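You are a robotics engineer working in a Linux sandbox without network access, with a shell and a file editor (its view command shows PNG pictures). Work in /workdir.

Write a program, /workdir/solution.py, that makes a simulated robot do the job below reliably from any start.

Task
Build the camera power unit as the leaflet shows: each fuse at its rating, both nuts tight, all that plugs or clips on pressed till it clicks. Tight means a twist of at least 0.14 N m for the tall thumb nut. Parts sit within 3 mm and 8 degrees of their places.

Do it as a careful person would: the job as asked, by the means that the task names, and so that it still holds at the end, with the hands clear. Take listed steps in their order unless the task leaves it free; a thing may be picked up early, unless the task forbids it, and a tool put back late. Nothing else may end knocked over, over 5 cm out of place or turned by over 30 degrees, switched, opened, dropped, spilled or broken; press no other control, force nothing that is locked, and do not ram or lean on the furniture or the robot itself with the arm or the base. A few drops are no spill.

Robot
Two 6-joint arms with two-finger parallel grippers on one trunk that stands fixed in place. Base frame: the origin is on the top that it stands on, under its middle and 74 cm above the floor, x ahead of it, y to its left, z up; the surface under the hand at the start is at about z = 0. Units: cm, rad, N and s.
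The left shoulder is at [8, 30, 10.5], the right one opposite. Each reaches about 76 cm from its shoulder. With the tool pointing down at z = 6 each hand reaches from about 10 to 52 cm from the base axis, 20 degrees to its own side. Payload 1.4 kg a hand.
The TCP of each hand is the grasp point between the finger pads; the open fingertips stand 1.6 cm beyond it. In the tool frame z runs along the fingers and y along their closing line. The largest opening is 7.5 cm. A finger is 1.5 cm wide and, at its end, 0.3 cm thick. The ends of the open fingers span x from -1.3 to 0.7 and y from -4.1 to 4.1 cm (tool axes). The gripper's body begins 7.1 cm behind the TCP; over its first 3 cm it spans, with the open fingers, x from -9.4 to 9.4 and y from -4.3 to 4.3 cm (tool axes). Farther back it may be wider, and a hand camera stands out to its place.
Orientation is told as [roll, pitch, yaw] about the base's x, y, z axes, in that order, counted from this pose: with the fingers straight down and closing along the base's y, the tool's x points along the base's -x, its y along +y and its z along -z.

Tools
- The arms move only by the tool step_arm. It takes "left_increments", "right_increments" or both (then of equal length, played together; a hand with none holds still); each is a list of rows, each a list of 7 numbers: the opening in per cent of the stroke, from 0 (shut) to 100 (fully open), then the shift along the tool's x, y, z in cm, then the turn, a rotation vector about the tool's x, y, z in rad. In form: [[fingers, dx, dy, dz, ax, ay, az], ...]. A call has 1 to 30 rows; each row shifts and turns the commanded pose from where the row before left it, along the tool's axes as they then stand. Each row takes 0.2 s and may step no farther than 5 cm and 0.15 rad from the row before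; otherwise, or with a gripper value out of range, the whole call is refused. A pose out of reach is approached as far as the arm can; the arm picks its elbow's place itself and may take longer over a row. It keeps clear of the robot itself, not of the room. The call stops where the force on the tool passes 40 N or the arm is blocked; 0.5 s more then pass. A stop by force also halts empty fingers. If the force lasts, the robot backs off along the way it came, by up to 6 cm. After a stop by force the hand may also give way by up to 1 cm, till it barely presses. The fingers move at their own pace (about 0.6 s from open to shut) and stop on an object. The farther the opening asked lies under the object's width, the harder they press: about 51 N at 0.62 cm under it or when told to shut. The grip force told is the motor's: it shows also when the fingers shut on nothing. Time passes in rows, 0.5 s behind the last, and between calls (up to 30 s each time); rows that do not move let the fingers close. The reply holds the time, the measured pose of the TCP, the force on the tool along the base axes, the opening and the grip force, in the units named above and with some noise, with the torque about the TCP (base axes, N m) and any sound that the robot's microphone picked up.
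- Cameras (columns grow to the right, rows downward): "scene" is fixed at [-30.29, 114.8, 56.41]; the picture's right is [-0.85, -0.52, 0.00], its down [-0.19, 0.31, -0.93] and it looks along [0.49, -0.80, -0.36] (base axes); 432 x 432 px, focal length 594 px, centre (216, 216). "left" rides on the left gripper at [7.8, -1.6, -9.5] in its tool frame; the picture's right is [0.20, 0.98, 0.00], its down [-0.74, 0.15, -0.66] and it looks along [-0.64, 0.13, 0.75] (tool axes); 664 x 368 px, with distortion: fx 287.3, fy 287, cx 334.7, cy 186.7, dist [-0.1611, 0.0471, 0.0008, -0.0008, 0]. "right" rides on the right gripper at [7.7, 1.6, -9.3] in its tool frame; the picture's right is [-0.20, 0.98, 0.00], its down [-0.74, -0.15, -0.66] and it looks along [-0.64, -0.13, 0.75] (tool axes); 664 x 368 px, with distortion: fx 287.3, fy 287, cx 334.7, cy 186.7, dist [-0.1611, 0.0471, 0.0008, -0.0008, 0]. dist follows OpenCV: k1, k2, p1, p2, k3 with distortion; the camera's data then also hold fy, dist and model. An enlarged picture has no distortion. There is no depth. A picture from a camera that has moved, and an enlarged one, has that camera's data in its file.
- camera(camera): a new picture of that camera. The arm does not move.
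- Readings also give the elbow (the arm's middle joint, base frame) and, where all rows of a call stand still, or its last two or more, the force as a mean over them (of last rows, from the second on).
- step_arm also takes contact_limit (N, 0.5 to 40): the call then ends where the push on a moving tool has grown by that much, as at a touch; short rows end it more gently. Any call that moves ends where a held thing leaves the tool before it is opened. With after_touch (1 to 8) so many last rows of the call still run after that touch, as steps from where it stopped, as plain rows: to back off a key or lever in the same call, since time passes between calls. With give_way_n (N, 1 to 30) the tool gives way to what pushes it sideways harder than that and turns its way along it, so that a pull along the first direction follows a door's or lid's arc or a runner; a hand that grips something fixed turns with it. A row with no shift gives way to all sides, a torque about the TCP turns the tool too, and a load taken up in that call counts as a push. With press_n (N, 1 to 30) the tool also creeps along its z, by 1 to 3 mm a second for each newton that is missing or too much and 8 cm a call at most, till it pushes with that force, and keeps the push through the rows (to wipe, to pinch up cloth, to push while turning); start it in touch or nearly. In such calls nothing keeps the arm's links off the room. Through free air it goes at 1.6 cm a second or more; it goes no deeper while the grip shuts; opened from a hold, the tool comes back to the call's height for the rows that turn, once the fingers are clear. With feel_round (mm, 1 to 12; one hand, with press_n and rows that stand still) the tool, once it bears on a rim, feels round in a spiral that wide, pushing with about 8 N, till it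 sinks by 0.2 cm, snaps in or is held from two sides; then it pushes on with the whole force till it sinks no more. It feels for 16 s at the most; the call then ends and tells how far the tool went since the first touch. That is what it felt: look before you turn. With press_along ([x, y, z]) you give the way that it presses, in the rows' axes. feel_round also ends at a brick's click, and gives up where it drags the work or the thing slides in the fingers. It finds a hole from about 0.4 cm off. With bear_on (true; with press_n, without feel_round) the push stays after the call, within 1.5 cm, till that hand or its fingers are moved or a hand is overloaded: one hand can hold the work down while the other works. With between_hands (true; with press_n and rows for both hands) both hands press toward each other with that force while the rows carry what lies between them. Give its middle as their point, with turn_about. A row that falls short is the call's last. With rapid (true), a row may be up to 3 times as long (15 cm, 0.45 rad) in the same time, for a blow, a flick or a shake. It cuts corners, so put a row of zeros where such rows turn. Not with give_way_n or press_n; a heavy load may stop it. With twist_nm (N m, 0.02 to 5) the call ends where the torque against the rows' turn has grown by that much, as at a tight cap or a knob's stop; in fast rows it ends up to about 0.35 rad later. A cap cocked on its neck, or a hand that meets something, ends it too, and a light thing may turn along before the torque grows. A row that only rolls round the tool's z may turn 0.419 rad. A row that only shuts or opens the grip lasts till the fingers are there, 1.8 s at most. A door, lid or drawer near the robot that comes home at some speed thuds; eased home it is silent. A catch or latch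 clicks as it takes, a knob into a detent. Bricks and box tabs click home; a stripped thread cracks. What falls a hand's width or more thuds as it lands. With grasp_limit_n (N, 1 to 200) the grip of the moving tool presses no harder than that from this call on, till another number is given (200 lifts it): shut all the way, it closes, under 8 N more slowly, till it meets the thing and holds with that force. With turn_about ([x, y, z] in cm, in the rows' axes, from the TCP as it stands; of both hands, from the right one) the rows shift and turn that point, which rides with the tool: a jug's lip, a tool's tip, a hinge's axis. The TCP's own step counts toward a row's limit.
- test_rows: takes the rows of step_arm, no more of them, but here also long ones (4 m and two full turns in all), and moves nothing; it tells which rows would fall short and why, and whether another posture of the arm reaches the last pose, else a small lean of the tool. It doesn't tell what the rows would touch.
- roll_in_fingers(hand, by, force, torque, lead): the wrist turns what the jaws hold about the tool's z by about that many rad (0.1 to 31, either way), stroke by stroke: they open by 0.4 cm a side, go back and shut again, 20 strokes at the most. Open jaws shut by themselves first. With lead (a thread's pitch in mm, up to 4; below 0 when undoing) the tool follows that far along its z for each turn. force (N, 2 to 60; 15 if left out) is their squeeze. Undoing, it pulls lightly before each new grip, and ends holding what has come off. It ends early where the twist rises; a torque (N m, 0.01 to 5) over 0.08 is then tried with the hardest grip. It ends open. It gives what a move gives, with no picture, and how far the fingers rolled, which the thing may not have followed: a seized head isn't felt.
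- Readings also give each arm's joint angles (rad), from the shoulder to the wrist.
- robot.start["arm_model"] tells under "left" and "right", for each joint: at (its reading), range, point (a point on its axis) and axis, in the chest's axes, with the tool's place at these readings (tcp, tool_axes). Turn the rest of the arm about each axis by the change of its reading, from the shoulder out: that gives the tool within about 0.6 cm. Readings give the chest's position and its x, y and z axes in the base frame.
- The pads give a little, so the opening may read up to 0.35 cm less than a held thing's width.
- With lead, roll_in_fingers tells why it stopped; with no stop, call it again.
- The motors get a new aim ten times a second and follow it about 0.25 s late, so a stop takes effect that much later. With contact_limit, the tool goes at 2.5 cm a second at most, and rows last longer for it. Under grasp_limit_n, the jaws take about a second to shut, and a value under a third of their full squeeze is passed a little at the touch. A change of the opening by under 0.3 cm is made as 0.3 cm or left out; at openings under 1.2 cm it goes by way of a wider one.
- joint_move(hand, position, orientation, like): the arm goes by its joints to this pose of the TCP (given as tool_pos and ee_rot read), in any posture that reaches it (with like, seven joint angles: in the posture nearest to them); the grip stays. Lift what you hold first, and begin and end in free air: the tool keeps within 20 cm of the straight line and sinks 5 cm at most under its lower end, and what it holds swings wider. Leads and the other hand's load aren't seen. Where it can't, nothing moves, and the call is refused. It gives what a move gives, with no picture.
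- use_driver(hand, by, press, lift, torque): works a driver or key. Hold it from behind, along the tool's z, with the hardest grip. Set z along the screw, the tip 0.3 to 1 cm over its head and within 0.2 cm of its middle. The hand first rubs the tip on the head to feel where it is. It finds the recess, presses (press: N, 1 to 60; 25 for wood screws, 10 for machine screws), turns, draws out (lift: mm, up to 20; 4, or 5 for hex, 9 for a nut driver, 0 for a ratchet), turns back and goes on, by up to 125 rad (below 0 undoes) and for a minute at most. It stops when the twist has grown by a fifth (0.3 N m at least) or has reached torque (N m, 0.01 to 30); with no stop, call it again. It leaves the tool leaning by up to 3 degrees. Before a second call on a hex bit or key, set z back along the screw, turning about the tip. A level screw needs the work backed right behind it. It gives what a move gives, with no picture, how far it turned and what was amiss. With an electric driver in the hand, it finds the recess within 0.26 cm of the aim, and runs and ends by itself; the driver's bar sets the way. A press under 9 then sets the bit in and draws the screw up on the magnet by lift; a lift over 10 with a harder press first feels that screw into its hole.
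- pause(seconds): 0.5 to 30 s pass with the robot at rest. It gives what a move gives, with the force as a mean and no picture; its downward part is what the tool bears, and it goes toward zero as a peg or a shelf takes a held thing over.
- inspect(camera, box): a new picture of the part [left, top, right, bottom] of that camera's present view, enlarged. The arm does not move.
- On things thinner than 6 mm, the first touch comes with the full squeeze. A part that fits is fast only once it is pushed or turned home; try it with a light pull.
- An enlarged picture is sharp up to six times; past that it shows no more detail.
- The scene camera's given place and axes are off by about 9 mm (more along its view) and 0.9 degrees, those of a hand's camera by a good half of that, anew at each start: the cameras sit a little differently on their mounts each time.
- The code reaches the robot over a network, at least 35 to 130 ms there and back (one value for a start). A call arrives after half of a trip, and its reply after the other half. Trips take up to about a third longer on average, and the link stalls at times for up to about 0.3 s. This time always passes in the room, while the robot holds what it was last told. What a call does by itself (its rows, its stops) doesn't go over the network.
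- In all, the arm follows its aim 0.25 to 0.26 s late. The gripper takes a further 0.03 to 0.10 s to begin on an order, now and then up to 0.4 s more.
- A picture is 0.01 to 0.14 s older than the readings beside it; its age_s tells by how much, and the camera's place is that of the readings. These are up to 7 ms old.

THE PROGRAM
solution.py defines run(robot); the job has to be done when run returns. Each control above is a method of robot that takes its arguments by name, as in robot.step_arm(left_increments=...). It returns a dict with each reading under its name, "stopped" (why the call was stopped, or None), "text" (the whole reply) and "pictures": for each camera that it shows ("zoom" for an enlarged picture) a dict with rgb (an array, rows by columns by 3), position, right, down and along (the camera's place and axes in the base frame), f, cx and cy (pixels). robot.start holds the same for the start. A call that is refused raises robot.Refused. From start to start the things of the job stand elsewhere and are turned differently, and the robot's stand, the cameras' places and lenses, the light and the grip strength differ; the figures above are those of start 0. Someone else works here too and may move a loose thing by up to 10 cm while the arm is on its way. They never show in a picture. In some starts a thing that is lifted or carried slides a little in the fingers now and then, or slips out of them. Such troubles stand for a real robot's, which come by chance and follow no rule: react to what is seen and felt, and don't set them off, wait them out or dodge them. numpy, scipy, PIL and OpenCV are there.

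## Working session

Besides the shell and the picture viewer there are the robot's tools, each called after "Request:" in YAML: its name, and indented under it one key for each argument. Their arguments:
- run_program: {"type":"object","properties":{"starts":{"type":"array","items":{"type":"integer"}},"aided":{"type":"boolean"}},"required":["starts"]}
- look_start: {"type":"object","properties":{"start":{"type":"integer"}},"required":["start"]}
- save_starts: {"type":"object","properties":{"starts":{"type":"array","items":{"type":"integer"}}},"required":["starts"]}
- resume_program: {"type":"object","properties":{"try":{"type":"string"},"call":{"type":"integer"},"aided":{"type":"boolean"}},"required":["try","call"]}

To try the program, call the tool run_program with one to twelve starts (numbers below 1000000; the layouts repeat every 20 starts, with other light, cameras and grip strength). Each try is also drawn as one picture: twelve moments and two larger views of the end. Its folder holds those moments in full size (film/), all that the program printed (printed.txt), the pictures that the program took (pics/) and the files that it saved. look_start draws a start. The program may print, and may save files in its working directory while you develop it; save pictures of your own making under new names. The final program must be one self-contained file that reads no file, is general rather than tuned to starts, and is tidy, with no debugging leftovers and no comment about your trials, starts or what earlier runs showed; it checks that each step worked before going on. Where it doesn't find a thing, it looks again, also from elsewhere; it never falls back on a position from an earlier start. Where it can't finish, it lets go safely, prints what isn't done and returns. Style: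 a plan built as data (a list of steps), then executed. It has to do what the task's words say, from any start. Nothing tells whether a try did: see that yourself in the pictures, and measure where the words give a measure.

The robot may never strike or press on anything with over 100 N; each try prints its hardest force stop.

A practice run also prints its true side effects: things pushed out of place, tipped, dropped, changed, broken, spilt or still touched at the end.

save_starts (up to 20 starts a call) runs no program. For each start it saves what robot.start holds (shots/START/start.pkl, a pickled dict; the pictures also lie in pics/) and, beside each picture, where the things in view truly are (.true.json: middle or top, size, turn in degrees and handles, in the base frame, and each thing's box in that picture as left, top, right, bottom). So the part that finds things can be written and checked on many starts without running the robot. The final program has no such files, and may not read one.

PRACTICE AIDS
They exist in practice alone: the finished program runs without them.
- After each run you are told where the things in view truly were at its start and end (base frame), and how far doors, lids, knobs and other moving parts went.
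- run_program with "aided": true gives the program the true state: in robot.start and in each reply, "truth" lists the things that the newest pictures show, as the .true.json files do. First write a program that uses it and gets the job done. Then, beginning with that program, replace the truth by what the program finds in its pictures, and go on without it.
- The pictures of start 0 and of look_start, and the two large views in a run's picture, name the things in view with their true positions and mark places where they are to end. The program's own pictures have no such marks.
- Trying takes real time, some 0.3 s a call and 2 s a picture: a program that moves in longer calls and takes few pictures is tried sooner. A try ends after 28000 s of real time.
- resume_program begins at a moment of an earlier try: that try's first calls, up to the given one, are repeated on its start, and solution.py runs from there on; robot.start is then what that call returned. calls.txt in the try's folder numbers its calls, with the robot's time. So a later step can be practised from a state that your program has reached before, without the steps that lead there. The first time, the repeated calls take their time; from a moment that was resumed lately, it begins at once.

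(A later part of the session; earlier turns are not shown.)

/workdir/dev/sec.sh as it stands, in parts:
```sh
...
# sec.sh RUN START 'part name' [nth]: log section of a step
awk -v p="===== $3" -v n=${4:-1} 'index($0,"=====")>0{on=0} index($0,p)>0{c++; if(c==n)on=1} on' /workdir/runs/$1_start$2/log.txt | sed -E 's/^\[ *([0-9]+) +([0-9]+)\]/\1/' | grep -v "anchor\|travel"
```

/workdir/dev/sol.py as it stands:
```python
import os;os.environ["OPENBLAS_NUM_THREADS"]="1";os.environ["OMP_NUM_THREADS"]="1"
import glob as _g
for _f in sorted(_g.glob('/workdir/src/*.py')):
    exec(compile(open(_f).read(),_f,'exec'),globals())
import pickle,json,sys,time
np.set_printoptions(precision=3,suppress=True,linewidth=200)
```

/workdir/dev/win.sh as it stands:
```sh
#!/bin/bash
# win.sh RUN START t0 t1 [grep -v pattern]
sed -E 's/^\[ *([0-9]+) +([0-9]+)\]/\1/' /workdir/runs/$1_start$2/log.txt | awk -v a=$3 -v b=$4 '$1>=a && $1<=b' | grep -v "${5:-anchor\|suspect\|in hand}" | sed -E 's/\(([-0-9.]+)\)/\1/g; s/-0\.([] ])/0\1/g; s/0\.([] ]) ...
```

```bash
cd /workdir; for s in 222 223 231 232; do echo == $s; grep -E "PRINT|OK |FAILED|DONE|STOCK" runs/026_start$s/log.txt | sed -E 's/^\[ *([0-9]+) +([0-9]+)\]/\1/' | cut -c1-90 | awk '{printf "%s; ", $0} END {print ""}' | cut -c1-2600; done
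```

```text
== 222
221 OK supply module 0 120; 231 PRINT thumb nut: it does not lie where it was seen; 257 OK thumb nut 1 68; 285 OK thumb nut 0 63; 324 OK relay 0 102; 364 OK buzzer 0 91; 430 OK tamper contact 0 147; 524 PRINT 3 A fuse: it does not go in; 584 OK 3 A fuse 1 460; 630 OK 10 A fuse 0 135; 722 PRINT 2 A fuse: it does not go in; 830 PRINT 2 A fuse: it does not go in; 917 PRINT 2 A fuse: it does not go in; 930 FAILED 2 A fuse limit; 1002 OK 5 A fuse 0 223; 1086 OK fuse guard 0 172; 1154 OK terminal block 0 146; 1222 OK terminal block 0 148; 1304 OK terminal block 0 173; 1384 OK terminal block 0 156; 1422 OK battery 0 67; 1484 OK battery clip 0 129; 1489 DONE thumb nut*1 3 A fuse*1 cpu 177; 
== 223
145 STOCK wrong supply module [17.37 28.94 1.55]; 171 PRINT supply module: the grip missed it; 496 PRINT supply module: the supply module was not found; 782 PRINT supply module: the supply module was not found; 782 FAILED supply module limit; 816 OK thumb nut 0 72; 848 OK thumb nut 0 66; 887 OK relay 0 98; 918 OK buzzer 0 65; 999 OK tamper contact 0 168; 1055 OK 3 A fuse 0 139; 1178 OK 10 A fuse 0 423; 1210 OK 2 A fuse 0 83; 1229 PRINT 5 A fuse: the grip missed it; 1323 OK 5 A fuse 2 281; 1453 OK fuse guard 0 346; 1524 OK terminal block 0 149; 1570 PRINT terminal block: the other hand did not see it; 1637 PRINT terminal block: the other hand did not see it; 1726 PRINT terminal block: it slipped out of the fingers; 1930 FAILED terminal block limit; 2004 OK terminal block 0 186; 2083 OK terminal block 0 193; 2119 OK battery 0 92; 2192 OK battery clip 0 206; 2200 DONE stock:supply module 5 A fuse*2 cpu 256; 
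== 231
190 OK supply module 0 69; 219 OK thumb nut 0 63; 244 OK thumb nut 0 55; 286 OK relay 0 103; 321 OK buzzer 0 68; 381 OK tamper contact 0 140; 466 OK 3 A fuse 1 214; 529 OK 10 A fuse 0 168; 598 OK 2 A fuse 0 178; 669 OK 5 A fuse 0 191; 739 OK fuse guard 0 150; 807 OK terminal block 0 139; 885 OK terminal block 0 167; 942 PRINT terminal block: it slipped out of the fingers; 984 PRINT terminal block: there is no room to grip it or to shove it; 991 PRINT terminal block: there is no room to grip it or to shove it; 998 PRINT terminal block: there is no room to grip it or to shove it; 1028 PRINT terminal block: there is no room to grip it or to shove it; 1032 PRINT terminal block: there is no room to grip it or to shove it; 1034 PRINT terminal block: there is no room to grip it or to shove it; 1037 PRINT terminal block: there is no room to grip it or to shove it; 1040 PRINT terminal block: there is no room to grip it or to shove it; 1042 PRINT terminal block: there is no room to grip it or to shove it; 1044 PRINT terminal block: there is no room to grip it or to shove it; 1052 PRINT terminal block: there is no room to grip it or to shove it; 1055 PRINT terminal block: there is no room to grip it or to shove it; 1063 PRINT terminal block: there is no room to grip it or to shove it; 1076 PRINT terminal block: there is no room to grip it or to shove it; 1086 PRINT terminal block: there is no room to grip it or to shove it; 1089 PRINT terminal block: there is no room to grip it or to shove it; 1091 PRINT terminal block: there is no room to grip it or to shove it; 1099 PRINT terminal block: there is no room to grip it or to shove it; 1102 PRINT terminal block: there is no room to grip it or to shove it; 1111 PRINT terminal block: there is no room to grip it or to shove it; 1113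 PRINT terminal block: there is no room to grip it or to shove it; 1122 PRINT terminal block: there is no room to grip it or to shove it; 1317 PRINT terminal block: there is no room to grip it or to shove it; 1321 PRINT terminal block: there is no room to grip it or to shove it; 1323 PRINT terminal block: there is no room to grip it or to shove it; 1331 PRINT terminal block: there is no room to grip it or to shove it; 1340 PRINT terminal block: there is no room to grip it or to shove it; 1343 PRINT terminal block: there is no room to grip it or to shove it; 1343 FAILED terminal block the terminal block could not be brought to its place; 1415 OK terminal block 0 154; 1448 OK battery 0 70; 1530 OK battery clip 0 213; 1534 DONE 3 A fuse*1 cpu 231; 
== 232
224 STOCK wrong battery [ 6.16 -19.81 3.5 ]; 224 STOCK wrong 2 A fuse [17.42 32.2 0.6 ]; 290 OK supply module 0 133; 320 OK thumb nut 0 66; 345 OK thumb nut 0 57; 469 OK relay 0 399; 502 PRINT buzzer: the grip missed it; 539 OK buzzer 1 189; 614 OK tamper contact 0 175; 648 OK 3 A fuse 0 93; 660 PRINT 10 A fuse: the left arm was stopped on its way: None; 670 PRINT 10 A fuse: the left arm was stopped on its way: None; 685 PRINT 10 A fuse: the grip missed it; 724 PRINT 10 A fuse: the grip missed it; 775 OK 10 A fuse 5 255; 874 OK 2 A fuse 0 215; 925 PRINT 5 A fuse: the grip missed it; 990 OK 5 A fuse 1 326; 1129 PRINT fuse guard: it does not go in; 1295 PRINT fuse guard: it does not go in; 1311 FAILED fuse guard limit; 1353 PRINT terminal block: the left arm was stopped on its way: stopped in row 8 (left han; 1362 PRINT terminal block: the right arm was stopped on its way: stopped in row 7 (right h; 1433 PRINT terminal block: the grip missed it; 1689 FAILED terminal block limit; 1732 PRINT terminal block: the grip missed it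; 1818 OK terminal block 1 323; 1864 PRINT terminal block: the grip missed it; 1901 PRINT terminal block: the grip missed it; 1966 OK terminal block 2 332; 2016 PRINT terminal block: the grip missed it; 2103 OK terminal block 1 325; 2178 OK battery 0 206; 2250 OK battery clip 0 246; 2255 DONE stock:battery stock:2 A fuse buzzer*1 10 A fuse*5 5 A fuse*1 terminal block*1 te; 
```

```bash
cd /workdir; W=130 bash dev/win.sh 026 232 1020 1180 "anchor\|suspect\|line up" | head -60
```

```text
1029 in hand fuse guard .54 220 [0 -.01 .01] [ 0 0 0] gap 2.82
1034 sight fuse guard .34 184 [-.15 .22 -.01] [-.01 .01 0]
1039 gripped 1.41 1.47 36.9
1042 in hand fuse guard .32 171 [-.1 0 -.06] [-.01 -.01 0] gap 1.41
1054 in hand fuse guard .5 170 [0 -.01 -.02] [ 0 0 0] gap 1.41
1056 in hand fuse guard .51 171 [0 0 -.01] [0 0 0] gap 1.41
1057 lined up [0 -.05 .12 0 0 0]
1059 bear 1.85 0 .0 -> [-.01 .04 2.62 0 -.01 0] [4.7, -8.1, 6.7]
1061 bear 2.12 0 .3 -> [ .02 .37 2.61 .01 -.01 0] [-1.6, 2.0, 2.2]
1064 bear 2.11 0 .55 -> [-.05 .51 2.59 .02 -.01 0] [-1.5, 3.1, 1.2]
1064 in hand fuse guard .49 172 [0 0 0] [0 0 0] gap 1.41
1064 stands at [0 .58 2.64 .02 -.01 0] miss 1.97 sight [-.12 .3 .95] rest .15
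1067 in hand fuse guard .4 171 [-.03 -.01 -.04] [ 0 0 0] gap 1.39
1068 in hand fuse guard .47 171 [-.02 0 -.04] [ 0 .01 0] gap 1.39
1070 lined up [-.04 -.06 .1 0 0 0]
1071 bear 1.83 0 .0 -> [-.02 .13 2.52 0 0 0] [1.4, -2.8, 6.0]
1074 bear 2.02 0 .3 -> [-.08 .32 2.53 .01 0 0] [-1.8, 2.2, .8]
1077 bear 2.03 0 .55 -> [-.11 .7 2.5 .01 0 0] [-3.2, 5.3, .4]
1077 in hand fuse guard .46 173 [-.01 0 -.02] [ 0 0 0] gap 1.39
1077 stands at [-.1 .76 2.58 .02 0 0] miss 1.96 sight [-.11 .32 .94] rest .15
1079 in hand fuse guard .45 175 [-.02 -.01 -.04] [ 0 .01 0] gap 1.39
1081 in hand fuse guard .44 174 [-.01 0 -.02] [0 0 0] gap 1.39
1083 lined up [ .11 -.09 .23 -.01 0 0]
1084 bear 1.96 0 .0 -> [-.02 0 2.59 0 -.01 0] [1.0, -.8, 2.8]
1087 bear 2.09 0 .3 -> [-.09 .43 2.51 .01 -.01 0] [-4.1, 6.0, .4]
1090 bear 2.01 0 .55 -> [-.35 .52 2.49 .02 0 -.01] [-1.6, 2.3, .6]
1090 in hand fuse guard .46 175 [-.01 0 -.02] [ 0 0 0] gap 1.39
1090 stands at [-.34 .57 2.55 .02 0 -.01] miss 1.91 sight [-.11 .32 .94] rest .15
1092 in hand fuse guard .48 176 [-.02 -.01 -.04] [ 0 0 0] gap 1.39
1094 in hand fuse guard .49 178 [-.01 0 -.02] [0 0 0] gap 1.39
1095 lined up [-.06 -.12 .18 -.01 0 0]
1096 bear 1.91 0 .0 -> [-.08 .09 2.56 0 0 0] [1.8, -2.7, 4.2]
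1099 bear 2.06 0 .3 -> [-.06 .54 2.51 .01 0 -.01] [-2.7, 4.1, .6]
1102 bear 2.01 0 .55 -> [-.16 .51 2.48 .01 0 -.01] [-4.7, 7.2, 1.3]
1102 in hand fuse guard .49 178 [-.01 0 -.01] [ 0 0 0] gap 1.39
1102 OFF hand [-.21 -.41 -.07] tilt 179
1102 stands at [-.06 .66 2.53 .02 0 -.01] miss 1.89 sight [-.11 .35 .93] rest .15
1104 in hand fuse guard .43 177 [-.02 -.01 -.03] [0 0 0] gap 1.39
1106 in hand fuse guard .45 179 [-.01 0 -.02] [ 0 0 0] gap 1.39
1106 OFF hand [-.13 -.26 -.12] tilt 177
1108 lined up [-.2 -.17 .05 0 .01 0]
1110 bear 1.78 0 .0 -> [-.07 .22 2.49 .01 0 0] [2.2, -3.1, 5.1]
1112 bear 1.99 0 .3 -> [-.14 .33 2.48 .01 -.01 0] [-.7, 1.9, 3.6]
1115 bear 1.98 0 .55 -> [-.24 .69 2.4 .02 -.01 0] [-2.5, 2.8, 1.7]
1115 in hand fuse guard .47 179 [-.01 0 -.02] [0 0 0] gap 1.39
1115 OFF hand [-.1 -.48 -.11] tilt 179
1115 stands at [-.18 .76 2.51 .03 -.01 0] miss 1.9 sight [-.12 .34 .93] rest .15
1117 in hand fuse guard .4 179 [-.01 -.01 -.02] [0 0 0] gap 1.39
1119 in hand fuse guard .45 180 [0 0 -.01] [ 0 0 0] gap 1.39
1119 OFF hand [-.1 -.32 -.08] tilt 177
1121 lined up [ .04 .07 .05 0 0 0]
1122 bear 1.78 0 .0 -> [-.05 .28 2.5 0 0 0] [2.1, -3.4, 5.3]
1125 bear 2.0 0 .3 -> [-.1 .5 2.47 .01 0 0] [-5.3, 6.9, .2]
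1128 bear 1.97 0 .55 -> [-.27 .62 2.43 .02 -.01 -.01] [2.8, -5.5, 2.9]
1128 in hand fuse guard .47 181 [-.01 0 -.02] [0 0 0] gap 1.39
1128 OFF hand [-.21 -.5 -.09] tilt 179
1128 stands at [-.18 .71 2.48 .03 0 -.01] miss 1.86 sight [-.12 .36 .93] rest .15
1129 PRINT fuse guard: it does not go in
1133 in hand fuse guard .34 180 [-.01 0 -.03] [0 .01 0] gap 1.39
1133 OFF hand [-.23 -.36 -.05] tilt 177
```

```bash
cd /workdir; grep -E "examine fuse guard|stock fuse guard|plan fuse guard|with handover" runs/026_start232/log.txt | sed -E 's/^\[ *([0-9]+) +([0-9]+)\]/\1/' | cut -c1-150 | head -20; for s in 222 223 231; do grep -E "examine fuse guard" runs/026_start$s/log.txt | sed -E 's/^\[ *([0-9]+) +([0-9]+)\]/\1/' | cut -c1-150; done; cat dev/show.py; cat dev/off.py
```

```text
111 stock fuse guard 2.1 [ -5.5 -37.65 0.98]
544 with handover 5.79 2
887 with handover 7.4 2
1000 examine fuse guard [(2.06), (1.97), (1.59)] [(1.75), (1.42), (1.27)] 0.48 0.33
1000 plan fuse guard False
1000 with handover 5.77 2
1143 examine fuse guard [(1.94), (1.91), (1.77)] [(1.96), (1.92), (1.7)] 0.25 -0.04
1148 examine fuse guard [(1.67), (1.66), (1.49)] [(1.74), (1.6), (1.21)] 0.53 0.66
1148 plan fuse guard False
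1148 with handover 6.56 2
1313 with handover 7.34 2
1397 with handover 7.39 2
1468 with handover 7.81 2
1581 with handover 6.65 2
1691 with handover 7.21 2
1752 with handover 7.36 2
1827 with handover 6.93 2
1880 with handover 7.24 2
1903 with handover 7.23 2
1968 with handover 6.97 2
1011 examine fuse guard [(1.93), (1.85), (1.39)] [(1.54), (1.53), (0.89)] 0.65 -0.27
1016 examine fuse guard [(2.49), (2.29), (2.17)] [(1.94), (1.52), (1.19), (0.74)] 0.76 0.96
1334 examine fuse guard [(2.62), (2.61), (2.24)] [(2.5), (1.78), (1.62)] 0.88 0.36
680 examine fuse guard [(1.94), (1.55), (1.43)] [(1.76), (1.17), (1.14)] 0.6 0.95
from tools import *
run=int(sys.argv[1]);st=sys.argv[2];T=[float(x) for x in sys.argv[3:]]
V,D=loadviews(run,st)
K={p.name:p.body for p in all_parts()}
V=[min(V,key=lambda v:abs(v.time-t)) for t in T]
ims=[]
for v in V:
    im=draw(v,[(K[v.name],v.part_at)]+[(CHASSIS,EYE)]*(v.tag!='examine'),count=1200)
    h,w=im.shape[:2];ims.append(im[:,max(0,w//2-220):w//2+220])
sheet(ims,cols=3,labels=[f'{v.time:.0f} {v.tag} {v.name}' for v in V],scale=0.9)
from tools import *
class Rb: pass
def world(run,st,with_parts=True):
    V,D=loadviews(run,st)
    rb=Rb();rb.start=pickle.load(open(f'/workdir/shots/{int(st)%20}/start.pkl','rb'))
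    w=Worker(rb);sc=w.scene;sc.unknown=0
    for a in w.arms: a.linkage.__dict__.update(D['link'][a.side])
    base=nudged(w.arms[0].linkage.foot,w.arms[0].linkage.errors[:6])@inv(w.arms[0].foot)
    sc.scenery.append((TRUNK,base));sc.fixed.add(TRUNK,base)
    if with_parts:
        for p,(n,at) in zip(sc.parts,D['parts']): p.at=at
    return w,V,D
SEATS=[('supply module',(4.6,5.7,1.5)),('thumb nut',(5.8,10.8,1.7)),('thumb nut',(5.8,0.6,1.7)),('relay',(-5.5,-3.8,2.9)),('buzzer',(-1.4,-3.8,2.9)),('tamper contact',(5,-4,2.4)),
 *[(f'{a} A fuse',(-2,y,3.3)) for a,y in zip((3,10,2,5),ROW_Y)],('fuse guard',(-2,5.1,2.1)),*[('terminal block',(-5.8,y,3.0)) for y in ROW_Y],('battery',(0,-9.4,1.5)),('battery clip',(0,-9.4,6.68))]
```

```bash
cd /workdir; cat src/d_vision.py | sed -n 1,201p
```

```text
# ======================================================================== fitting models to pictures

SEARCH = 14


class View:
    """A picture without distortion, and the pose of its camera."""

    def __init__(self, picture, at, balance=(1, 1, 1)):
        rgb = picture["rgb"].astype(np.float32)
        self.f, self.centre = picture["f"], np.array([picture["cx"], picture["cy"]]) - 0.5
        self.size = np.array(rgb.shape[1::-1])
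        self.valid = np.ones(rgb.shape[:2], np.uint8)
        if "dist" in picture:
            self.valid[:5] = 0
            lens = np.array([[self.f, 0, self.centre[0]], [0, picture["fy"], self.centre[1]], [0, 0, 1]])
            self.size, self.centre = self.size + (200, 110), self.centre + (100, 55)
            ideal = np.array([[self.f, 0, self.centre[0]], [0, self.f, self.centre[1]], [0, 0, 1]])
            maps = cv2.initUndistortRectifyMap(lens, np.array(picture["dist"], float), None, ideal,
                                               tuple(map(int, self.size)), cv2.CV_32FC1)
            rgb = cv2.remap(rgb, *maps, cv2.INTER_CUBIC, borderMode=cv2.BORDER_REPLICATE)
            self.valid = cv2.remap(self.valid, *maps, cv2.INTER_NEAREST)
        self.rgb, self.at, self.own, self.oddities = np.maximum(rgb, 0) * np.float32(balance), at, [], None
        self.valid = cv2.erode(self.valid, np.ones((7, 7), np.uint8), borderValue=0)

    @property
    def eye(self):
        return self.at[:3, 3]

    def moved(self, by):
        self.at, self.own = by @ self.at, [(body, by @ at) for body, at in self.own]
        return self

    def project(self, points):
        p = apply(inv(self.at), points)
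        return p[..., :2] / np.maximum(p[..., 2:], 1e-3) * self.f + self.centre

    def rays(self, pixels):
        p = (np.asarray(pixels, float) - self.centre) / self.f
        return unit(np.concatenate([p, np.ones_like(p[..., :1])], -1)) @ self.at[:3, :3].T

    def on_level(self, pixels, z):
        rays = self.rays(pixels)
        return self.eye + rays * ((z - self.eye[2]) / np.minimum(rays[..., 2:], -1e-3))

    def holds(self, pixels):
        u, v = np.clip(np.rint(pixels), 0, self.size - 1).astype(int).T
        return self.valid[v, u].T > 0

    def colours(self, pixels, blur=0.0):
        image = cv2.GaussianBlur(self.rgb, (0, 0), blur) if blur else self.rgb
        p = np.float32(pixels)
        if p.ndim == 2:
            return self.colours(p[:, None], blur)[:, 0]
        return cv2.remap(image, p[..., 0], p[..., 1], cv2.INTER_LINEAR, borderMode=cv2.BORDER_REPLICATE)


def shaded(colour, normal):
    return colour * (0.54 + 0.46 * np.clip(normal[:, 2:], -0.4, 1))


def likeness(seen, expected):
    """How well a colour in the picture agrees with the model's, from 0 to 1."""
    a, b = seen.sum(-1, keepdims=True) + 45, expected.sum(-1, keepdims=True) + 45
    hue = (((seen + 15) / a - (expected + 15) / b) ** 2).sum(-1)
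    return np.exp(-hue / (2 * 0.11 ** 2) - np.log(a / b)[..., 0] ** 2 / (2 * 0.6 ** 2))


class Edges:
    """Points on the edges of a body that a view should show, with the colours on their two sides."""

    def __init__(self, view, body, at, scene, count):
        eye = apply(inv(at), view.eye)
        facing = body.sides[..., :3] @ eye + body.sides[..., 3] > 0
        outline = facing[:, 0] != facing[:, 1]
        edge = np.flatnonzero(outline | (facing[:, 0] & (body.bend < 0.85)))
        a, b = body.ends[edge, 0], body.ends[edge, 1]
        length = np.linalg.norm(b - a, axis=1)
        pixel = max(norm(np.clip(eye, body.low, body.high) - eye), 3) / view.f
        self.finest = float(np.clip(0.016 / pixel, 1, 3))
        for _ in range(2):
            run = np.cumsum(length)
            marks = np.arange(1.5 * pixel, run[-1], max(3 * pixel, run[-1] / (30 * count)))
            k = np.searchsorted(run, marks)
            share = 1 - (run[k] - marks) / length[k]
            points = a[k] + (b - a)[k] * share[:, None]
            pixels = view.project(apply(at, points))
            keep = np.flatnonzero(view.holds(pixels))
            if len(keep) == 0:
                break
            length = length * np.isin(np.arange(len(length)), k[keep]) + 1e-9
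        keep = keep[::max(1, round(len(keep) / (3 * count)))]
        k, share, points, pixels = k[keep], share[keep], points[keep], pixels[keep]
        along = view.project(apply(at, points + 0.01 * unit(b - a)[k])) - pixels
        across = unit(along) @ [[0, 1], [-1, 0]]
        rays = view.rays(np.vstack([pixels, pixels - 2 * across, pixels + 2 * across]))
        reach, normal, colour, which = (x.reshape(3, len(k), *x.shape[1:])
                                        for x in cast([(body, at), *scene], view.eye, rays))
        distance = np.linalg.norm(points - eye, axis=1)
        reach = np.minimum(reach, 1e3)
        sides = np.stack([shaded(colour[1], normal[1]), shaded(colour[2], normal[2])], 1)
        differ = (np.abs(colour[1] - colour[2]).sum(1) > 20) | ((normal[1] * normal[2]).sum(1) < 0.85)
        covered = ((which[1:] > 0) & (reach[1:] < distance - 0.3)).any(0)
        keep = (reach[0] > distance - 0.03) & differ & ~covered & (which[1:] == 0).any(0)
        self.view, self.edge, self.share = view, edge[k][keep], share[keep]
        corner = body.sides[self.edge, :, :3].sum(1)
        bulge = unit(np.cross((b - a)[k], points - eye)[keep])
        bulge = np.where(outline[self.edge, None], bulge * np.sign((bulge * corner).sum(1, keepdims=True)), unit(corner))
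        self.points = points[keep] + body.rounding[self.edge, None] * (bulge - corner / (1 + body.bend[self.edge, None]))
        self.pixels, self.across = view.project(apply(at, self.points)), across[keep]
        self.sides, self.known = sides[keep], ((which[1:] >= 0) & (colour[1:] != BRASS).any(2)).T[keep]
        local = inv(view.at) @ at
        p = apply(local, self.points)
        self.gradient = np.c_[self.across, -(self.across * p[:, :2]).sum(1) / p[:, 2]] * view.f / p[:, 2:] @ local[:3, :3]
        self.jacobian = np.c_[self.gradient, np.cross(self.points, self.gradient)]

    def search(self, pace):
        """Rate the places across each edge point, pace pixels apart; gives the ratings and the exact places."""
        steps = np.arange(-SEARCH - 2, SEARCH + 3) * pace
        line = self.pixels[:, None] + steps[:, None] * self.across[:, None]
        along = (self.across @ [[0, 1], [-1, 0]])[:, None] * pace
        seen = self.view.colours(np.vstack([line - along, line, line + along]), 0.5 * pace)
        seen = seen.reshape(3, len(line), len(steps), 3).mean(0)
        slope = np.linalg.norm(seen[:, 2:] - seen[:, :-2], axis=2)
        before, after = seen[:, :-4], seen[:, 4:]
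        low, mid, high = slope[:, :-2], slope[:, 1:-1], slope[:, 2:]
        contrast = mid / (30 + np.linalg.norm(before + after, axis=2) / 2)
        rating = (mid >= low) * (mid > high) * contrast ** 2 / (contrast ** 2 + 0.07 ** 2)
        for side, colour in enumerate((before, after)):
            rating *= np.where(self.known[:, side, None], 0.05 + 0.95 * likeness(colour, self.sides[:, side, None]), 0.85)
        change = self.sides[:, 1] - self.sides[:, 0]
        sure = self.known.all(1) & (np.linalg.norm(change, axis=1) > 0.2 * np.linalg.norm(self.sides, axis=2).max(1))
        agree = (unit(after - before) * unit(change)[:, None]).sum(2)
        rating *= np.where(sure[:, None], np.clip(0.55 + 0.6 * agree, 0.05, 1), 0.8)
        rating *= self.view.holds(line[:, 2:-2])
        exact = np.clip((high - low) / np.maximum(2 * (2 * mid - low - high), 1e-6), -0.5, 0.5)
        return rating, (steps[2:-2] + exact * pace)


class Fit:
    """A pose found in pictures: how well it is supported (0 to 1), by how many points, and its covariance."""

    def __init__(self, at, support=0.0, count=0, spread=None):
        self.at, self.support, self.count, self.spread = at, support, count, spread


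def best_step(jacobian, rating, pace, spread, offset):
    """Search the steps that the spread allows for the one that lays most edge points on edges."""
    thin = slice(None, None, max(1, len(rating) // 200))
    jacobian, rating = jacobian[thin] / pace[thin, None], rating[thin].astype(np.float32)
    mean, cov, information = -offset, spread, np.linalg.inv(spread)
    rows = np.arange(len(rating))[:, None]
    for width in (1.6, 1.3, 1.0, 0.8):
        kernel = np.exp(-np.arange(-4, 5) ** 2 / (2 * width ** 2))
        padded = np.pad(rating, ((0, 0), (5, 5)))
        soft = np.max([np.roll(padded, k - 4, 1) * w for k, w in enumerate(kernel)], 0)
        steps = mean + RANDOM.standard_normal((900, 6)) @ np.linalg.cholesky(cov).T
        steps[0] = mean
        place = np.clip(np.rint(jacobian @ steps.T) + SEARCH + 5, 0, soft.shape[1] - 1).astype(int)
        merit = soft[rows, place].mean(0) - 0.003 * (((steps + offset) @ information) * (steps + offset)).sum(1)
        best = steps[np.argsort(-merit)[:40]]
        mean, cov = best[:4].mean(0), np.cov(best.T) * 0.7 + cov * 0.02
    return mean


def fit(views, body, at, spread, scene=(), count=300):
    """Refine the pose of a body until its edges lie on those in the views; spread is the covariance of at."""
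    first, information, cov, result = at, np.linalg.inv(spread), spread, Fit(at)
    for attempt in range(5):
        groups = [g for g in (Edges(v, body, at, [*scene, *v.own], count) for v in views) if len(g.points) > 5]
        if not groups:
            return Fit(first)
        paces = [np.clip(2.5 * np.sqrt(((g.jacobian @ cov) * g.jacobian).sum(1).mean()) / SEARCH, g.finest, 8) for g in groups]
        rating, place = (np.vstack(x) for x in zip(*(g.search(p) for g, p in zip(groups, paces))))
        jacobian = np.vstack([g.jacobian for g in groups])
        pace = np.concatenate([np.full(len(g.points), p) for g, p in zip(groups, paces)])
        offset = step_between(first, at)
        step = best_step(jacobian, rating, pace, spread, offset) if attempt == 0 else np.zeros(6)
        for width in (2.0, 1.5, 1.2, 0.9, 0.7, 0.6):
            miss = place - (jacobian @ step)[:, None]
            near = rating * np.exp(-miss ** 2 / (2 * (width * pace[:, None]) ** 2))
            total = near.sum(1)
            weight = total / (total + 0.15) / pace ** 2 * min(1, 100 / len(pace))
            normal = (jacobian.T * weight) @ jacobian + information
            pull = jacobian.T @ (weight * (near * miss).sum(1) / (total + 1e-9))
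            step = step + np.linalg.solve(normal, pull - information @ (offset + step))
        at, cov = nudged(at, step), np.linalg.inv(normal) * 9
        support = (rating * np.exp(-miss ** 2 / (2 * pace[:, None] ** 2))).max(1).mean()
        result = Fit(at, support, len(pace), cov / 9)
        if paces == [g.finest for g in groups] and np.abs(jacobian @ step / pace).mean() < 0.7:
            break
    return result


def spread_of(at, along, about, centre=(0, 0, 0), axes=np.eye(3)):
    """Covariance of a pose that is unsure by so much along the given axes and about a point of the body."""
    turn = at[:3, :3].T @ axes
    m = np.zeros((6, 6))
    m[:3, :3], m[3:, 3:] = turn * along, turn * about
    m[:3, 3:] = np.cross(centre, m[3:, 3:].T).T
    return m @ m.T
```

```bash
cd /workdir; rm -f v/*.png; cd dev; python3 show.py 26 232 1000 1029 1034 1056 1143 1148; ls ../v
```

```text
a.png
```

View /workdir/v/a.png

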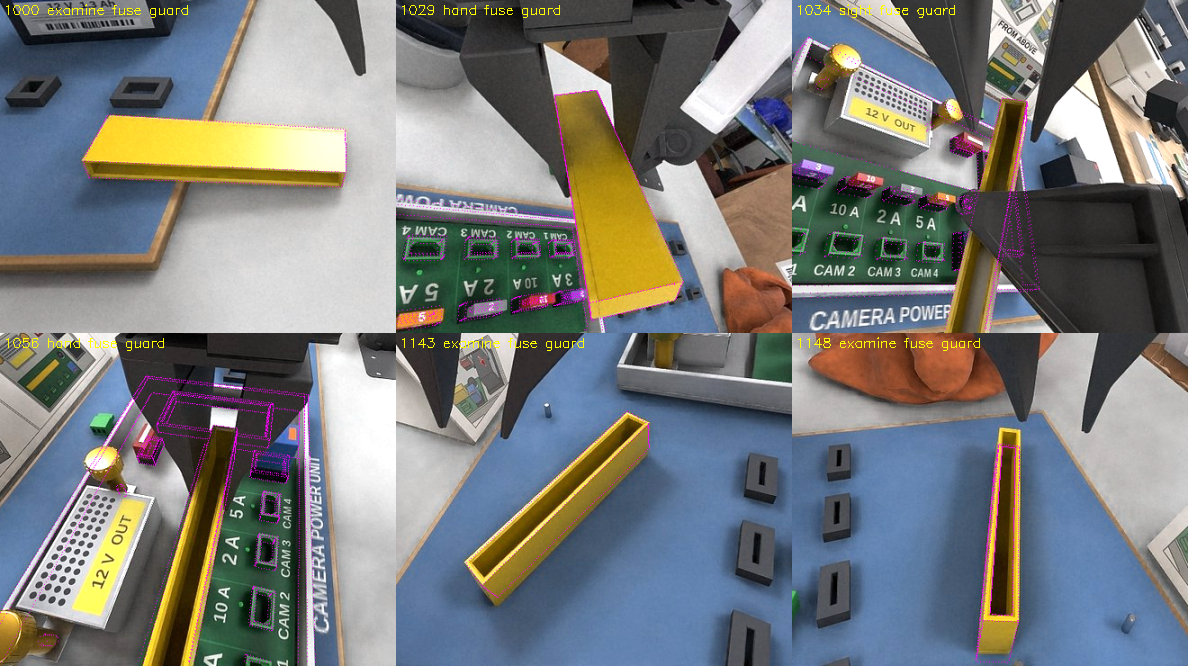

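```bash
cd /workdir; W=200 bash dev/win.sh 026 232 1311 1366 "anchor\|suspect\|line up" | head -24; echo; W=130 bash dev/win.sh 026 232 1420 1440 "suspect\|line up" | head -20
```

```text
1311 FAILED fuse guard limit
1311 ===== terminal block call 999
1313 examine terminal block [2.04, 1.7, 1.62] [2.03, 1.39, 1.3] .73 1.15
1313 plan terminal block (26.36, [('r', False, .51, .14), ('r', False, .15, .97), ('r', False, .27, .27), ('r', True, 1.0, .02), ('l', True, .72, .72)])
1313 with handover 7.34 2
1322 sight terminal block .46 685 [-.04 -.03 .04] [.01 .01 .01]
1327 at part [-.05 .08 .15 0 0 0] [-.7, -.8, .1]
1328 gripped 2.19 2.2960000000000003 51.1
1329 in hand terminal block .37 365 [-.1 -.02 -.04] [ .03 -.01 .02] gap 2.19
1332 in hand terminal block .21 366 [-.01 0 .01] [.01 .01 .01] gap 2.19
1338 sight terminal block .27 618 [ .17 -.05 -.07] [-.01 .01 .03]
1348 gripped 1.85 1.64 50.9
1349 said left heard: thud
1351 in hand terminal block .04 656 [-.01 .03 0] [-.01 -.01 -.01] gap 1.85
1351 OFF hand [-4.99 7.5 22.57] tilt 90
1353 said left stopped in row 8 (left hand): the force on the tool passed its limit at 44 N (the readings are from after the stop) (hand on the other arm); the commanded pose is now the measured one
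1353 PRINT terminal block: the left arm was stopped on its way: stopped in row 8 (left hand): the force on the tool passed its limit at 44 N (the readings are from after the stop) (hand on the other a
1355 said left stopped in row 5 (left hand): the force on the tool passed its limit at 49 N (the readings are from after the stop) (hand on the other arm); the commanded pose is now the measured one
1356 said left stopped in row 5 (left hand): the force on the tool passed its limit at 47 N (the readings are from after the stop) (hand on the other arm); the commanded pose is now the measured one
1358 said left stopped in row 5 (left hand): the force on the tool passed its limit at 44 N (the readings are from after the stop) (hand on the other arm); the commanded pose is now the measured one
1360 said left stopped in row 6 (left hand): the force on the tool passed its limit at 46 N (the readings are from after the stop) (hand on the other arm); the commanded pose is now the measured one
1362 said right stopped in row 7 (right hand): the force on the tool passed its limit at 41 N (the readings are from after the stop) (hand on the other arm); the commanded pose is now the measured one
1362 PRINT terminal block: the right arm was stopped on its way: stopped in row 7 (right hand): the force on the tool passed its limit at 41 N (the readings are from after the stop) (hand on the other

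1425 sight terminal block .46 388 [-.11 -.02 -.19] [0 -.03 -.01]
1425 OFF sight [-.07 -.11 -.27] tilt 37
1431 gripped .0 1.24 39.2
1433 PRINT terminal block: the grip missed it
```

```bash
cd /workdir; W=120 bash dev/win.sh 026 232 1465 1690 "anchor\|suspect\|line up\|in hand\|bear" | head -70
```

```text
1465 shoved [ .26 -.22 .08 0 .01 0] [-.2, -2.4, .6]
1468 examine terminal block [1.68, 1.56, 1.27] [1.42, 1.39, 1.08] .34 -.49
1468 plan terminal block (29.92, [('r', False, .27, .27), ('r', False, .97, .97), ('r', False, .97, .97), ('r', False, .
1468 with handover 7.81 2
1478 sight terminal block .4 596 [-.16 .08 -.06] [ .04 .01 -.02]
1482 at part [ .11 -.05 .11 0 0 0] [.0, -.2, .1]
1483 gripped 2.21 2.2960000000000003 50.7
1495 sight terminal block .22 669 [-.27 .13 0] [ .05 -.04 .01]
1505 gripped 1.67 1.64 51.3
1519 OFF hand [-.32 -.06 .09] tilt 0
1521 lined up [-.02 .1 .06 0 -.01 0]
1528 stands at [-.09 .02 .77 -.01 -.01 0] miss .21 sight [-.71 -.11 .69] rest .15
1529 pushed 9 0 [-.07 .02 .77] [-.01 -.01 0] [-1.9, .8, 7.5]
1530 pushed 16 0 [-.07 .02 .77] [-.01 -.01 0] [-4.7, 1.8, 14.2]
1532 pushed 22 0 [-.07 .02 .77] [-.01 -.01 0] [-1.5, -.1, 19.3]
1533 pushed 26 0 [-.07 .02 .77] [-.01 -.01 0] [-2.2, .6, 24.1]
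1534 pushed 30 0 [-.06 .02 .76] [0 0 0] [-1.6, 1.7, 27.3]
1538 pushed 30 .05 [-.16 .01 .59] [ 0 .01 0] [.2, .1, 28.1]
1539 pushed 34 0 [-.16 .01 .59] [ 0 0 0] [1.4, -1.8, 32.1]
1542 pushed 34 .04 [-.22 0 .48] [.01 0 0] [-1.8, -.9, 31.3]
1544 stands at [-.23 .01 .47 0 .01 0] miss .05 sight [-.7 -.11 .71] rest .15
1547 OFF hand [-.31 -.08 -.1] tilt 7
1549 OFF hand [-.45 -.16 -.16] tilt 8
1551 lined up [-.04 0 .14 0 0 0]
1559 stands at [-.02 -.05 .56 -.01 -.01 0] miss .11 sight [-.71 -.1 .69] rest .15
1560 pushed 9 0 [ .01 -.05 .55] [-.01 -.01 0] [-1.2, .7, 7.3]
1562 pushed 16 0 [ 0 -.05 .56] [-.01 -.01 0] [-3.0, 2.4, 12.4]
1563 pushed 22 0 [ .01 -.05 .55] [-.01 -.01 0] [-1.0, -.5, 19.2]
1564 pushed 26 0 [ 0 -.06 .55] [-.01 -.01 0] [-2.9, .0, 22.7]
1565 pushed 30 0 [ .01 -.05 .55] [0 -.01 0] [-3.5, .1, 26.5]
1569 pushed 30 .05 [0 -.06 .56] [0 0 0] [-1.5, -.6, 30.0]
1570 pushed 34 0 [0 -.06 .55] [0 0 0] [-.9, .4, 33.4]
1574 pushed 34 .04 [ .01 -.06 .55] [0 0 0] [-1.2, -1.4, 33.9]
1575 stands at [-.04 -.03 .55 -.01 0 0] miss .07 sight [-.71 -.11 .7] rest .15
1579 sight terminal block .07 747 [ .06 -.08 .03] [ .07 -.06 -.04]
1579 OFF sight [.85 .01 .45] tilt 124
1579 left at [ .07 -.07 .6 .07 -.06 -.04] seated False
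1581 examine terminal block [.86, .8, .7] [1.21, .94, .75, .75] .46 .89
1581 plan terminal block (27.53, [('r', False, .87, .4), ('r', False, .97, .97), ('r', False, .27, .27), ('r', False, .1
1581 with handover 6.65 2
1596 sight terminal block .43 522 [ .19 .06 -.34] [-.03 .05 -.01]
1602 at part [-.05 -.03 .12 0 0 0] [1.2, .6, 1.6]
1602 gripped 1.62 1.64 50.8
1614 sight terminal block .33 535 [ .07 -.12 -.22] [ .05 .02 0]
1614 OFF sight [ .07 -.22 -.38] tilt 59
1619 gripped 1.16 1.24 50.7
1621 OFF hand [ .05 -.23 -.34] tilt 59
1632 OFF hand [-.05 -.29 -.27] tilt 0
1636 lined up [ 0 .03 .11 0 0 0]
1638 OFF hand [-.09 -.36 -.33] tilt 1
1638 stands at [ .12 -.06 .38 -.01 0 0] miss .12 sight [-.11 .74 .66] rest .15
1639 pushed 9 0 [ .13 -.06 .38] [-.01 0 0] [-3.8, 2.7, 6.1]
1641 pushed 16 0 [ .13 -.07 .36] [0 0 0] [.0, .0, 13.8]
1642 pushed 22 0 [ .13 -.06 .37] [0 0 0] [1.5, -.4, 19.0]
1643 pushed 26 0 [ .14 -.06 .37] [0 0 0] [2.0, -.3, 22.8]
1644 pushed 30 0 [ .14 -.06 .36] [0 0 0] [1.4, .1, 27.4]
1648 pushed 30 .05 [ .14 -.09 .36] [ 0 0 -.01] [.3, -1.6, 28.5]
1649 pushed 34 0 [ .14 -.08 .36] [ 0 0 -.01] [.2, -.9, 31.4]
1653 pushed 34 .04 [ .14 -.11 .35] [ 0 0 0] [1.2, -.2, 32.9]
1654 stands at [ .14 -.11 .36 0 0 0] miss .13 sight [-.11 .74 .66] rest .15
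1657 OFF hand [-.07 -.47 -.17] tilt 1
1661 lined up [-.02 -.08 .05 0 0 0]
1669 OFF hand [-.12 -.34 -.22] tilt 0
1669 stands at [ .07 0 .43 0 0 .01] miss .08 sight [-.12 .74 .66] rest .15
1670 pushed 9 0 [.07 .01 .43] [-.01 0 .01] [-1.5, .7, 9.7]
1672 pushed 16 0 [.07 .01 .43] [-.01 0 0] [.2, 1.2, 16.4]
1673 pushed 22 0 [.07 .01 .43] [0 0 0] [.1, .6, 20.3]
1674 pushed 26 0 [.08 .01 .42] [0 0 .01] [-.1, 1.3, 23.5]
1675 pushed 30 0 [.08 .01 .43] [0 0 .01] [-1.5, 1.1, 27.6]
1679 pushed 30 .05 [.08 0 .42] [ .01 0 0] [-1.4, -1.2, 29.8]
```

```bash
cd /workdir/dev; cat tools.py | head -60; cat ../src/c_bench.py | sed -n 45,91p
```

```text
from sol import *
def campose(c):
    u,_,v=np.linalg.svd(np.c_[c['right'],c['down'],c['along']]);return pose(u@v,c['position'])
def draw(view,items,scene=(),scale=1,count=1500):
    im=np.clip(view.rgb,0,255).astype('u1')
    im=cv2.resize(im,None,fx=scale,fy=scale,interpolation=cv2.INTER_CUBIC)
    for i,(body,at) in enumerate(items):
        e=Edges(view,body,at,list(scene)+[x for j,x in enumerate(items) if j!=i],count)
        for p in (e.pixels+0.5)*scale-0.5:
            u,v=np.rint(p).astype(int)
            if 0<=v<im.shape[0] and 0<=u<im.shape[1]: im[v,u]=(255,0,255)
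            if scale>=2: im[v:v+2,u:u+2]=(255,0,255)
    return im[::-1,::-1].copy()
def sheet(ims,out='/workdir/v/a.png',cols=3,labels=None,scale=1):
    if scale!=1: ims=[cv2.resize(i,None,fx=scale,fy=scale,interpolation=cv2.INTER_AREA) for i in ims]
    h=max(i.shape[0] for i in ims);w=max(i.shape[1] for i in ims)
    W=np.zeros((h*((len(ims)+cols-1)//cols),w*cols,3),'u1')
    for j,i in enumerate(ims):
        y,x=j//cols*h,j%cols*w
        W[y:y+i.shape[0],x:x+i.shape[1]]=i
        if labels: cv2.putText(W,str(labels[j]),(x+3,y+14),0,0.45,(255,255,0))
    cv2.imwrite(out,W[...,::-1])
def calibrate(make,P,obs,free=None,iters=4,prior=0.3,count=700,wide=(2.5,1.5,1,0.7),verbose=True):
    """obs: list of dict(view, at, spread, scene). Joint fit of the model's numbers and the poses."""
    P=dict(P);P0=dict(P);free=free or list(P)
    for it in range(iters):
        body=make(P)
        dE=[]
        for k in free:
            b2=make({**P,k:P[k]+1e-3})
            dE.append((np.array([(q.corners[a],q.corners[b]) for p,q in zip(body.pieces,b2.pieces) for a,b,_,_ in p.edges])-body.ends)/1e-3)
        dE=np.array(dE);G=[]
        for o in obs:
            f=fit([o['view']],body,o['at'],o['spread'],o.get('scene',()));o['at']=f.at;o['support']=f.support
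            o['spread']=spread_of(f.at,0.05,0.005,body.middle)
            e=Edges(o['view'],body,f.at,o.get('scene',()),count)
            if len(e.points)<10 or f.support<0.12: continue
            d=dE[:,e.edge];d=d[:,:,0]*(1-e.share[:,None])+d[:,:,1]*e.share[:,None]
            G.append((o,np.c_[(d*e.gradient).sum(2).T,e.jacobian],*e.search(1)))
        n=len(free);x=np.zeros(n+6*len(G));off=np.array([P[k]-P0[k] for k in free])
        for w in (wide if it<iters-1 else (1,0.7,0.6,0.6)):
          for _ in range(2):
            H=np.zeros((len(x),len(x)));g=np.zeros(len(x));H[:n,:n]=np.eye(n)/prior**2;g[:n]=-(off+x[:n])/prior**2;rs=[]
            for i,(o,Jm,rating,place) in enumerate(G):
                ix=np.r_[:n,n+6*i:n+6*i+6]
                miss=place-(Jm@x[ix])[:,None];near=rating*np.exp(-miss**2/2/w**2);t=near.sum(1);wt=t/(t+.15)
                r=(near*miss).sum(1)/(t+1e-9)
                H[np.ix_(ix,ix)]+=(Jm.T*wt)@Jm;g[ix]+=Jm.T@(wt*r);rs.append(np.sqrt((wt*r*r).sum()/wt.sum()))
                H[ix[n:],ix[n:]]+=1
            x+=np.linalg.solve(H,g)
        for i,k in enumerate(free): P[k]+=x[i]
        for i,(o,*_) in enumerate(G): o['at']=nudged(o['at'],x[n+6*i:n+6*i+6])
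        if verbose: print('iter',it,'rms',np.mean(rs).round(3),'support',np.round([o['support'] for o in obs],2))
    sd=np.sqrt(np.diag(np.linalg.inv(H)))[:n]
    if verbose: print('  '.join(f'{k}={P[k]:.3f}({s*1000:.0f})' for k,s in zip(free,sd)))
    return P
def loadpic(f):
    c=json.load(open(f[:-4]+'.json'));c['rgb']=cv2.imread(f)[...,::-1].copy();return c
def calibrate2(make,P,groups,free=None,iters=4,prior=0.1,count=700,wide=(2.5,1.5,1,0.7),pose_sd=(1,1,1,.2,.2,.2),pace=1):
    """groups: list of dict(at, obs=[dict(view,arg,scene)]); one pose per group; make(P,arg)."""
        pieces += socket(BLACK, x, y, size, np.subtract(size, 1.01), BOARD_TOP, top, 0.001)
    return pieces + [stud(x, 17, 0.215, BOARD_TOP, 2.1) for x in (6.5, 12.5)]


CHASSIS, BENCH = Body(chassis_pieces()), Body(chassis_pieces() + board_pieces())
TABLE = Body([prism(TABLE_GREY, rect(75, 110, -8, 0), -3, 0)])
TRUNK = Body([prism(DARK, ring(7, n=12), 0, 60)] + [piece for y in (30, -30) for piece in (
    prism(DARK, rect(9, 22.5, 5.8, y), 0, 1), prism(DARK, ring(5.2, 6, y, 8), 0, 14))])
SHIRT_FOOT = np.array([(-13, -4), (-12, -7), (-6.5, -11), (-0.5, -12), (9.5, -11.5), (12.5, 7), (-1.5, 12), (-10.5, 6)])
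SCENERY = Body([loft(WHITE, (rect(17, 43, 26.5, 0), 0), (rect(6, 43, 30, 0), 27)), prism(WHITE, rect(8, 130, 34), 0, 30),
                loft(SHIRT, *((size * SHIRT_FOOT + (9.5, 51), z) for size, z in ((0.9, 0), (0.85, 6), (0.7, 14.3))))])


# ======================================================================== the hand
# In the tool frame; gap is the distance between the pads.


# height, back, front, inner face, outer face at the back and at the front
FINGER = ((1.6, -0.53, 0.7, 0.04, 0.33, 0.33), (-1.16, -2.5, 0.9, 0.04, 0.3, 0.69), (-4.5, -4.9, 1.0, 0.26, 0.6, 2.0),
          (-5.6, -9.6, 1.0, 0.3, 2.6, 2.5), (-6.9, -9.6, 1.0, 0.3, 2.6, 2.6))
FINGERTIP = np.array([0.08, 0, 1.6])
PALM = [prism(DARK, rect(10.2, 8.6, -4.3), -9.2, -6.6), prism(DARK, ring(2.9, -4.4, 0, 8), -19.5, -9.2),
        prism(DARK, rect(2.2, 4, -8), -11.6, -9.2)]
CAMERA_MOUNT = [loft(DARK, (rect(0.8, 6, 8.4), -12.6), (rect(3.4, 6, 8.4), -10.8), (rect(0.8, 6, 8.4), -9.1)),
                prism(DARK, rect(9, 3, 3), -12.6, -10.6)]


def finger_pieces(gap, sections=FINGER):
    def level(side, z, back, front, inner, outer_back, outer_front):
        return np.c_[[front, back, back, front], side * (gap / 2 + np.array([inner, inner, outer_back, outer_front]))], z

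    return [loft(DARK, level(side, *a), level(side, *b)) for side in (1, -1) for a, b in zip(sections, sections[1:])]


@functools.lru_cache(None)
def hand(gap, with_camera=True):
    return Body(finger_pieces(gap) + PALM + (CAMERA_MOUNT if with_camera else []))


PALM_POINTS = Body(PALM + CAMERA_MOUNT).outline(1.5)
FINGER_POINTS = np.vstack([Body(finger_pieces(2.0, FINGER[:2])).outline(0.45), Body(finger_pieces(2.0, FINGER[1:])).outline(1.0)])
HAND_HULL = Body(finger_pieces(4.0) + PALM + CAMERA_MOUNT).outline(5.0)
HAND_LEVELS = np.r_[np.digitize(-FINGER_POINTS[:, 2], [-0.3, 1.3, 3]) + 1, np.full(len(PALM_POINTS), 5)]


def hand_points(gap):
    return np.vstack([FINGER_POINTS + np.sign(FINGER_POINTS[:, 1:2]) * Y * (gap / 2 - 1), PALM_POINTS])
```

```bash
cd /workdir; grep -h "would meet" runs/026_start*/log.txt | sed -E 's/^\[ *([0-9]+) +([0-9]+)\]/\1/' | cut -c1-260 | awk 'NR<=3'; grep -c "would meet" runs/026_start*/log.txt; cat src/b_solid.py | sed -n 95,172p
```

```text
660 said left left hand out of reach, approached as far as the arm can: row 24 (row 24: the arm would meet the robot's body; short by 0.7 cm and 0.035 rad)
662 said left left hand out of reach, approached as far as the arm can: row 1 (row 1: the arm would meet the robot's body; short by 1.3 cm and 0.0 rad)
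670 said left left hand out of reach, approached as far as the arm can: row 10 (row 10: the arm would meet the robot's body; short by 0.3 cm and 0.07 rad)
runs/026_start222/log.txt:0
runs/026_start223/log.txt:0
runs/026_start231/log.txt:0
runs/026_start232/log.txt:9

def loft(colour, *levels, rounding=0.0):
    """The convex solid through outlines, each given with its height."""
    return Piece(np.vstack([np.c_[outline, np.full(len(outline), z)] for outline, z in levels]), colour, True, rounding)


def prism(colour, outline, z0, z1, rounding=0.0):
    return loft(colour, (outline, z0), (outline, z1), rounding=rounding)


def patch(colour, outline, axis, level):
    """A printed mark on a face; the outline is in the two other axes."""
    return Piece(np.vstack([np.insert(outline, axis, level + d, 1) for d in (-0.004, 0.004)]), colour, False)


def walls(colour, outer, inner, z0, z1, lead=0.0):
    """A tube between two outlines with as many corners, its mouth bevelled by lead."""
    pieces, middle = [], inner.mean(0)
    for i in range(len(outer)):
        side = [i - 1, i]
        if len(inner) == 4:
            mouth = inner + lead * np.sign(inner - middle)
        else:
            mouth = inner + lead * unit(inner - middle)
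        levels = [(np.vstack([outer[side], inner[side]]), z0), (inner[side], z1 - lead),
                  (np.vstack([outer[side], mouth[side]]), z1)]
        pieces.append(loft(colour, *levels))
    return pieces


class Relief:
    """Heights over the bench, also widened by several margins, to test points for collisions."""

    CELL, STEP, CORNER, SHAPE = 0.1, 0.005, (-50.0, -68.0), (900, 1360)
    MARGINS = np.array([0, 0.1, 0.2, 0.3, 0.5, 0.8, 1.2, 1.8, 4.5])

    def __init__(self, scene, below=None):
        self.heights = np.zeros((len(self.MARGINS), *self.SHAPE), np.int16) if below is None else below.heights.copy()
        for body, at in scene:
            self.add(body, at)

    def cells(self, points):
        return np.array([np.clip((points[..., k] - self.CORNER[k]) / self.CELL + 0.5, 0, self.SHAPE[k] - 1) for k in (0, 1)], np.int32)

    def add(self, body, at):
        corners = apply(at, body.corners)
        low, high = self.cells(corners.min(0) - self.MARGINS[-1]), self.cells(corners.max(0) + self.MARGINS[-1]) + 1
        top = np.zeros(high - low, np.float32)
        for piece in (p for p in body.pieces if p.solid):
            corners = apply(at, piece.corners)
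            a, b = self.cells(corners.min(0)), self.cells(corners.max(0)) + 1
            x, y = (self.CORNER[k] + self.CELL * np.arange(a[k], b[k]) for k in (0, 1))
            upper, lower = np.full(b - a, corners[:, 2].max()), np.full(b - a, -np.inf)
            for nx, ny, nz, d in piece.planes @ inv(at):
                z = (0.4 * self.CELL * math.hypot(nx, ny) - d - nx * x[:, None] - ny * y) / (nz or 1e-9)
                upper, lower = (np.minimum(upper, z), lower) if nz >= 0 else (upper, np.maximum(lower, z))
            window = top[a[0] - low[0]:b[0] - low[0], a[1] - low[1]:b[1] - low[1]]
            np.maximum(window, np.where(upper >= lower, upper, 0), out=window)
        top, grown = np.int16(np.rint(top / self.STEP)), 0
        for heights, margin in zip(self.heights, self.MARGINS):
            while grown < round(margin / self.CELL):
                top = cv2.dilate(top, cv2.getStructuringElement((cv2.MORPH_CROSS, cv2.MORPH_RECT)[grown % 2], (3, 3)))
                grown += 1
            window = heights[low[0]:high[0], low[1]:high[1]]
            window[:] = np.maximum(window, top)

    def height(self, points, level=0):
        row, column = self.cells(points)
        layer = np.int32(np.asarray(level) % len(self.MARGINS) * self.SHAPE[0])
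        return self.heights.take((layer + row) * self.SHAPE[1] + column) * np.float32(self.STEP)

    def clear(self, points, level):
        """Whether all points along the last axis keep the margin of their level; downward, half of it does."""
        return (points[..., 2] >= self.height(points, level) + np.float32(self.MARGINS[level] / 2)).all(-1)

    def in_sight(self, eyes, points):
        way = unit(eyes - points)[..., None, :] * np.geomspace(0.6, 14, 14)[:, None]
        return self.clear(points[..., None, :] + way, 0)
```

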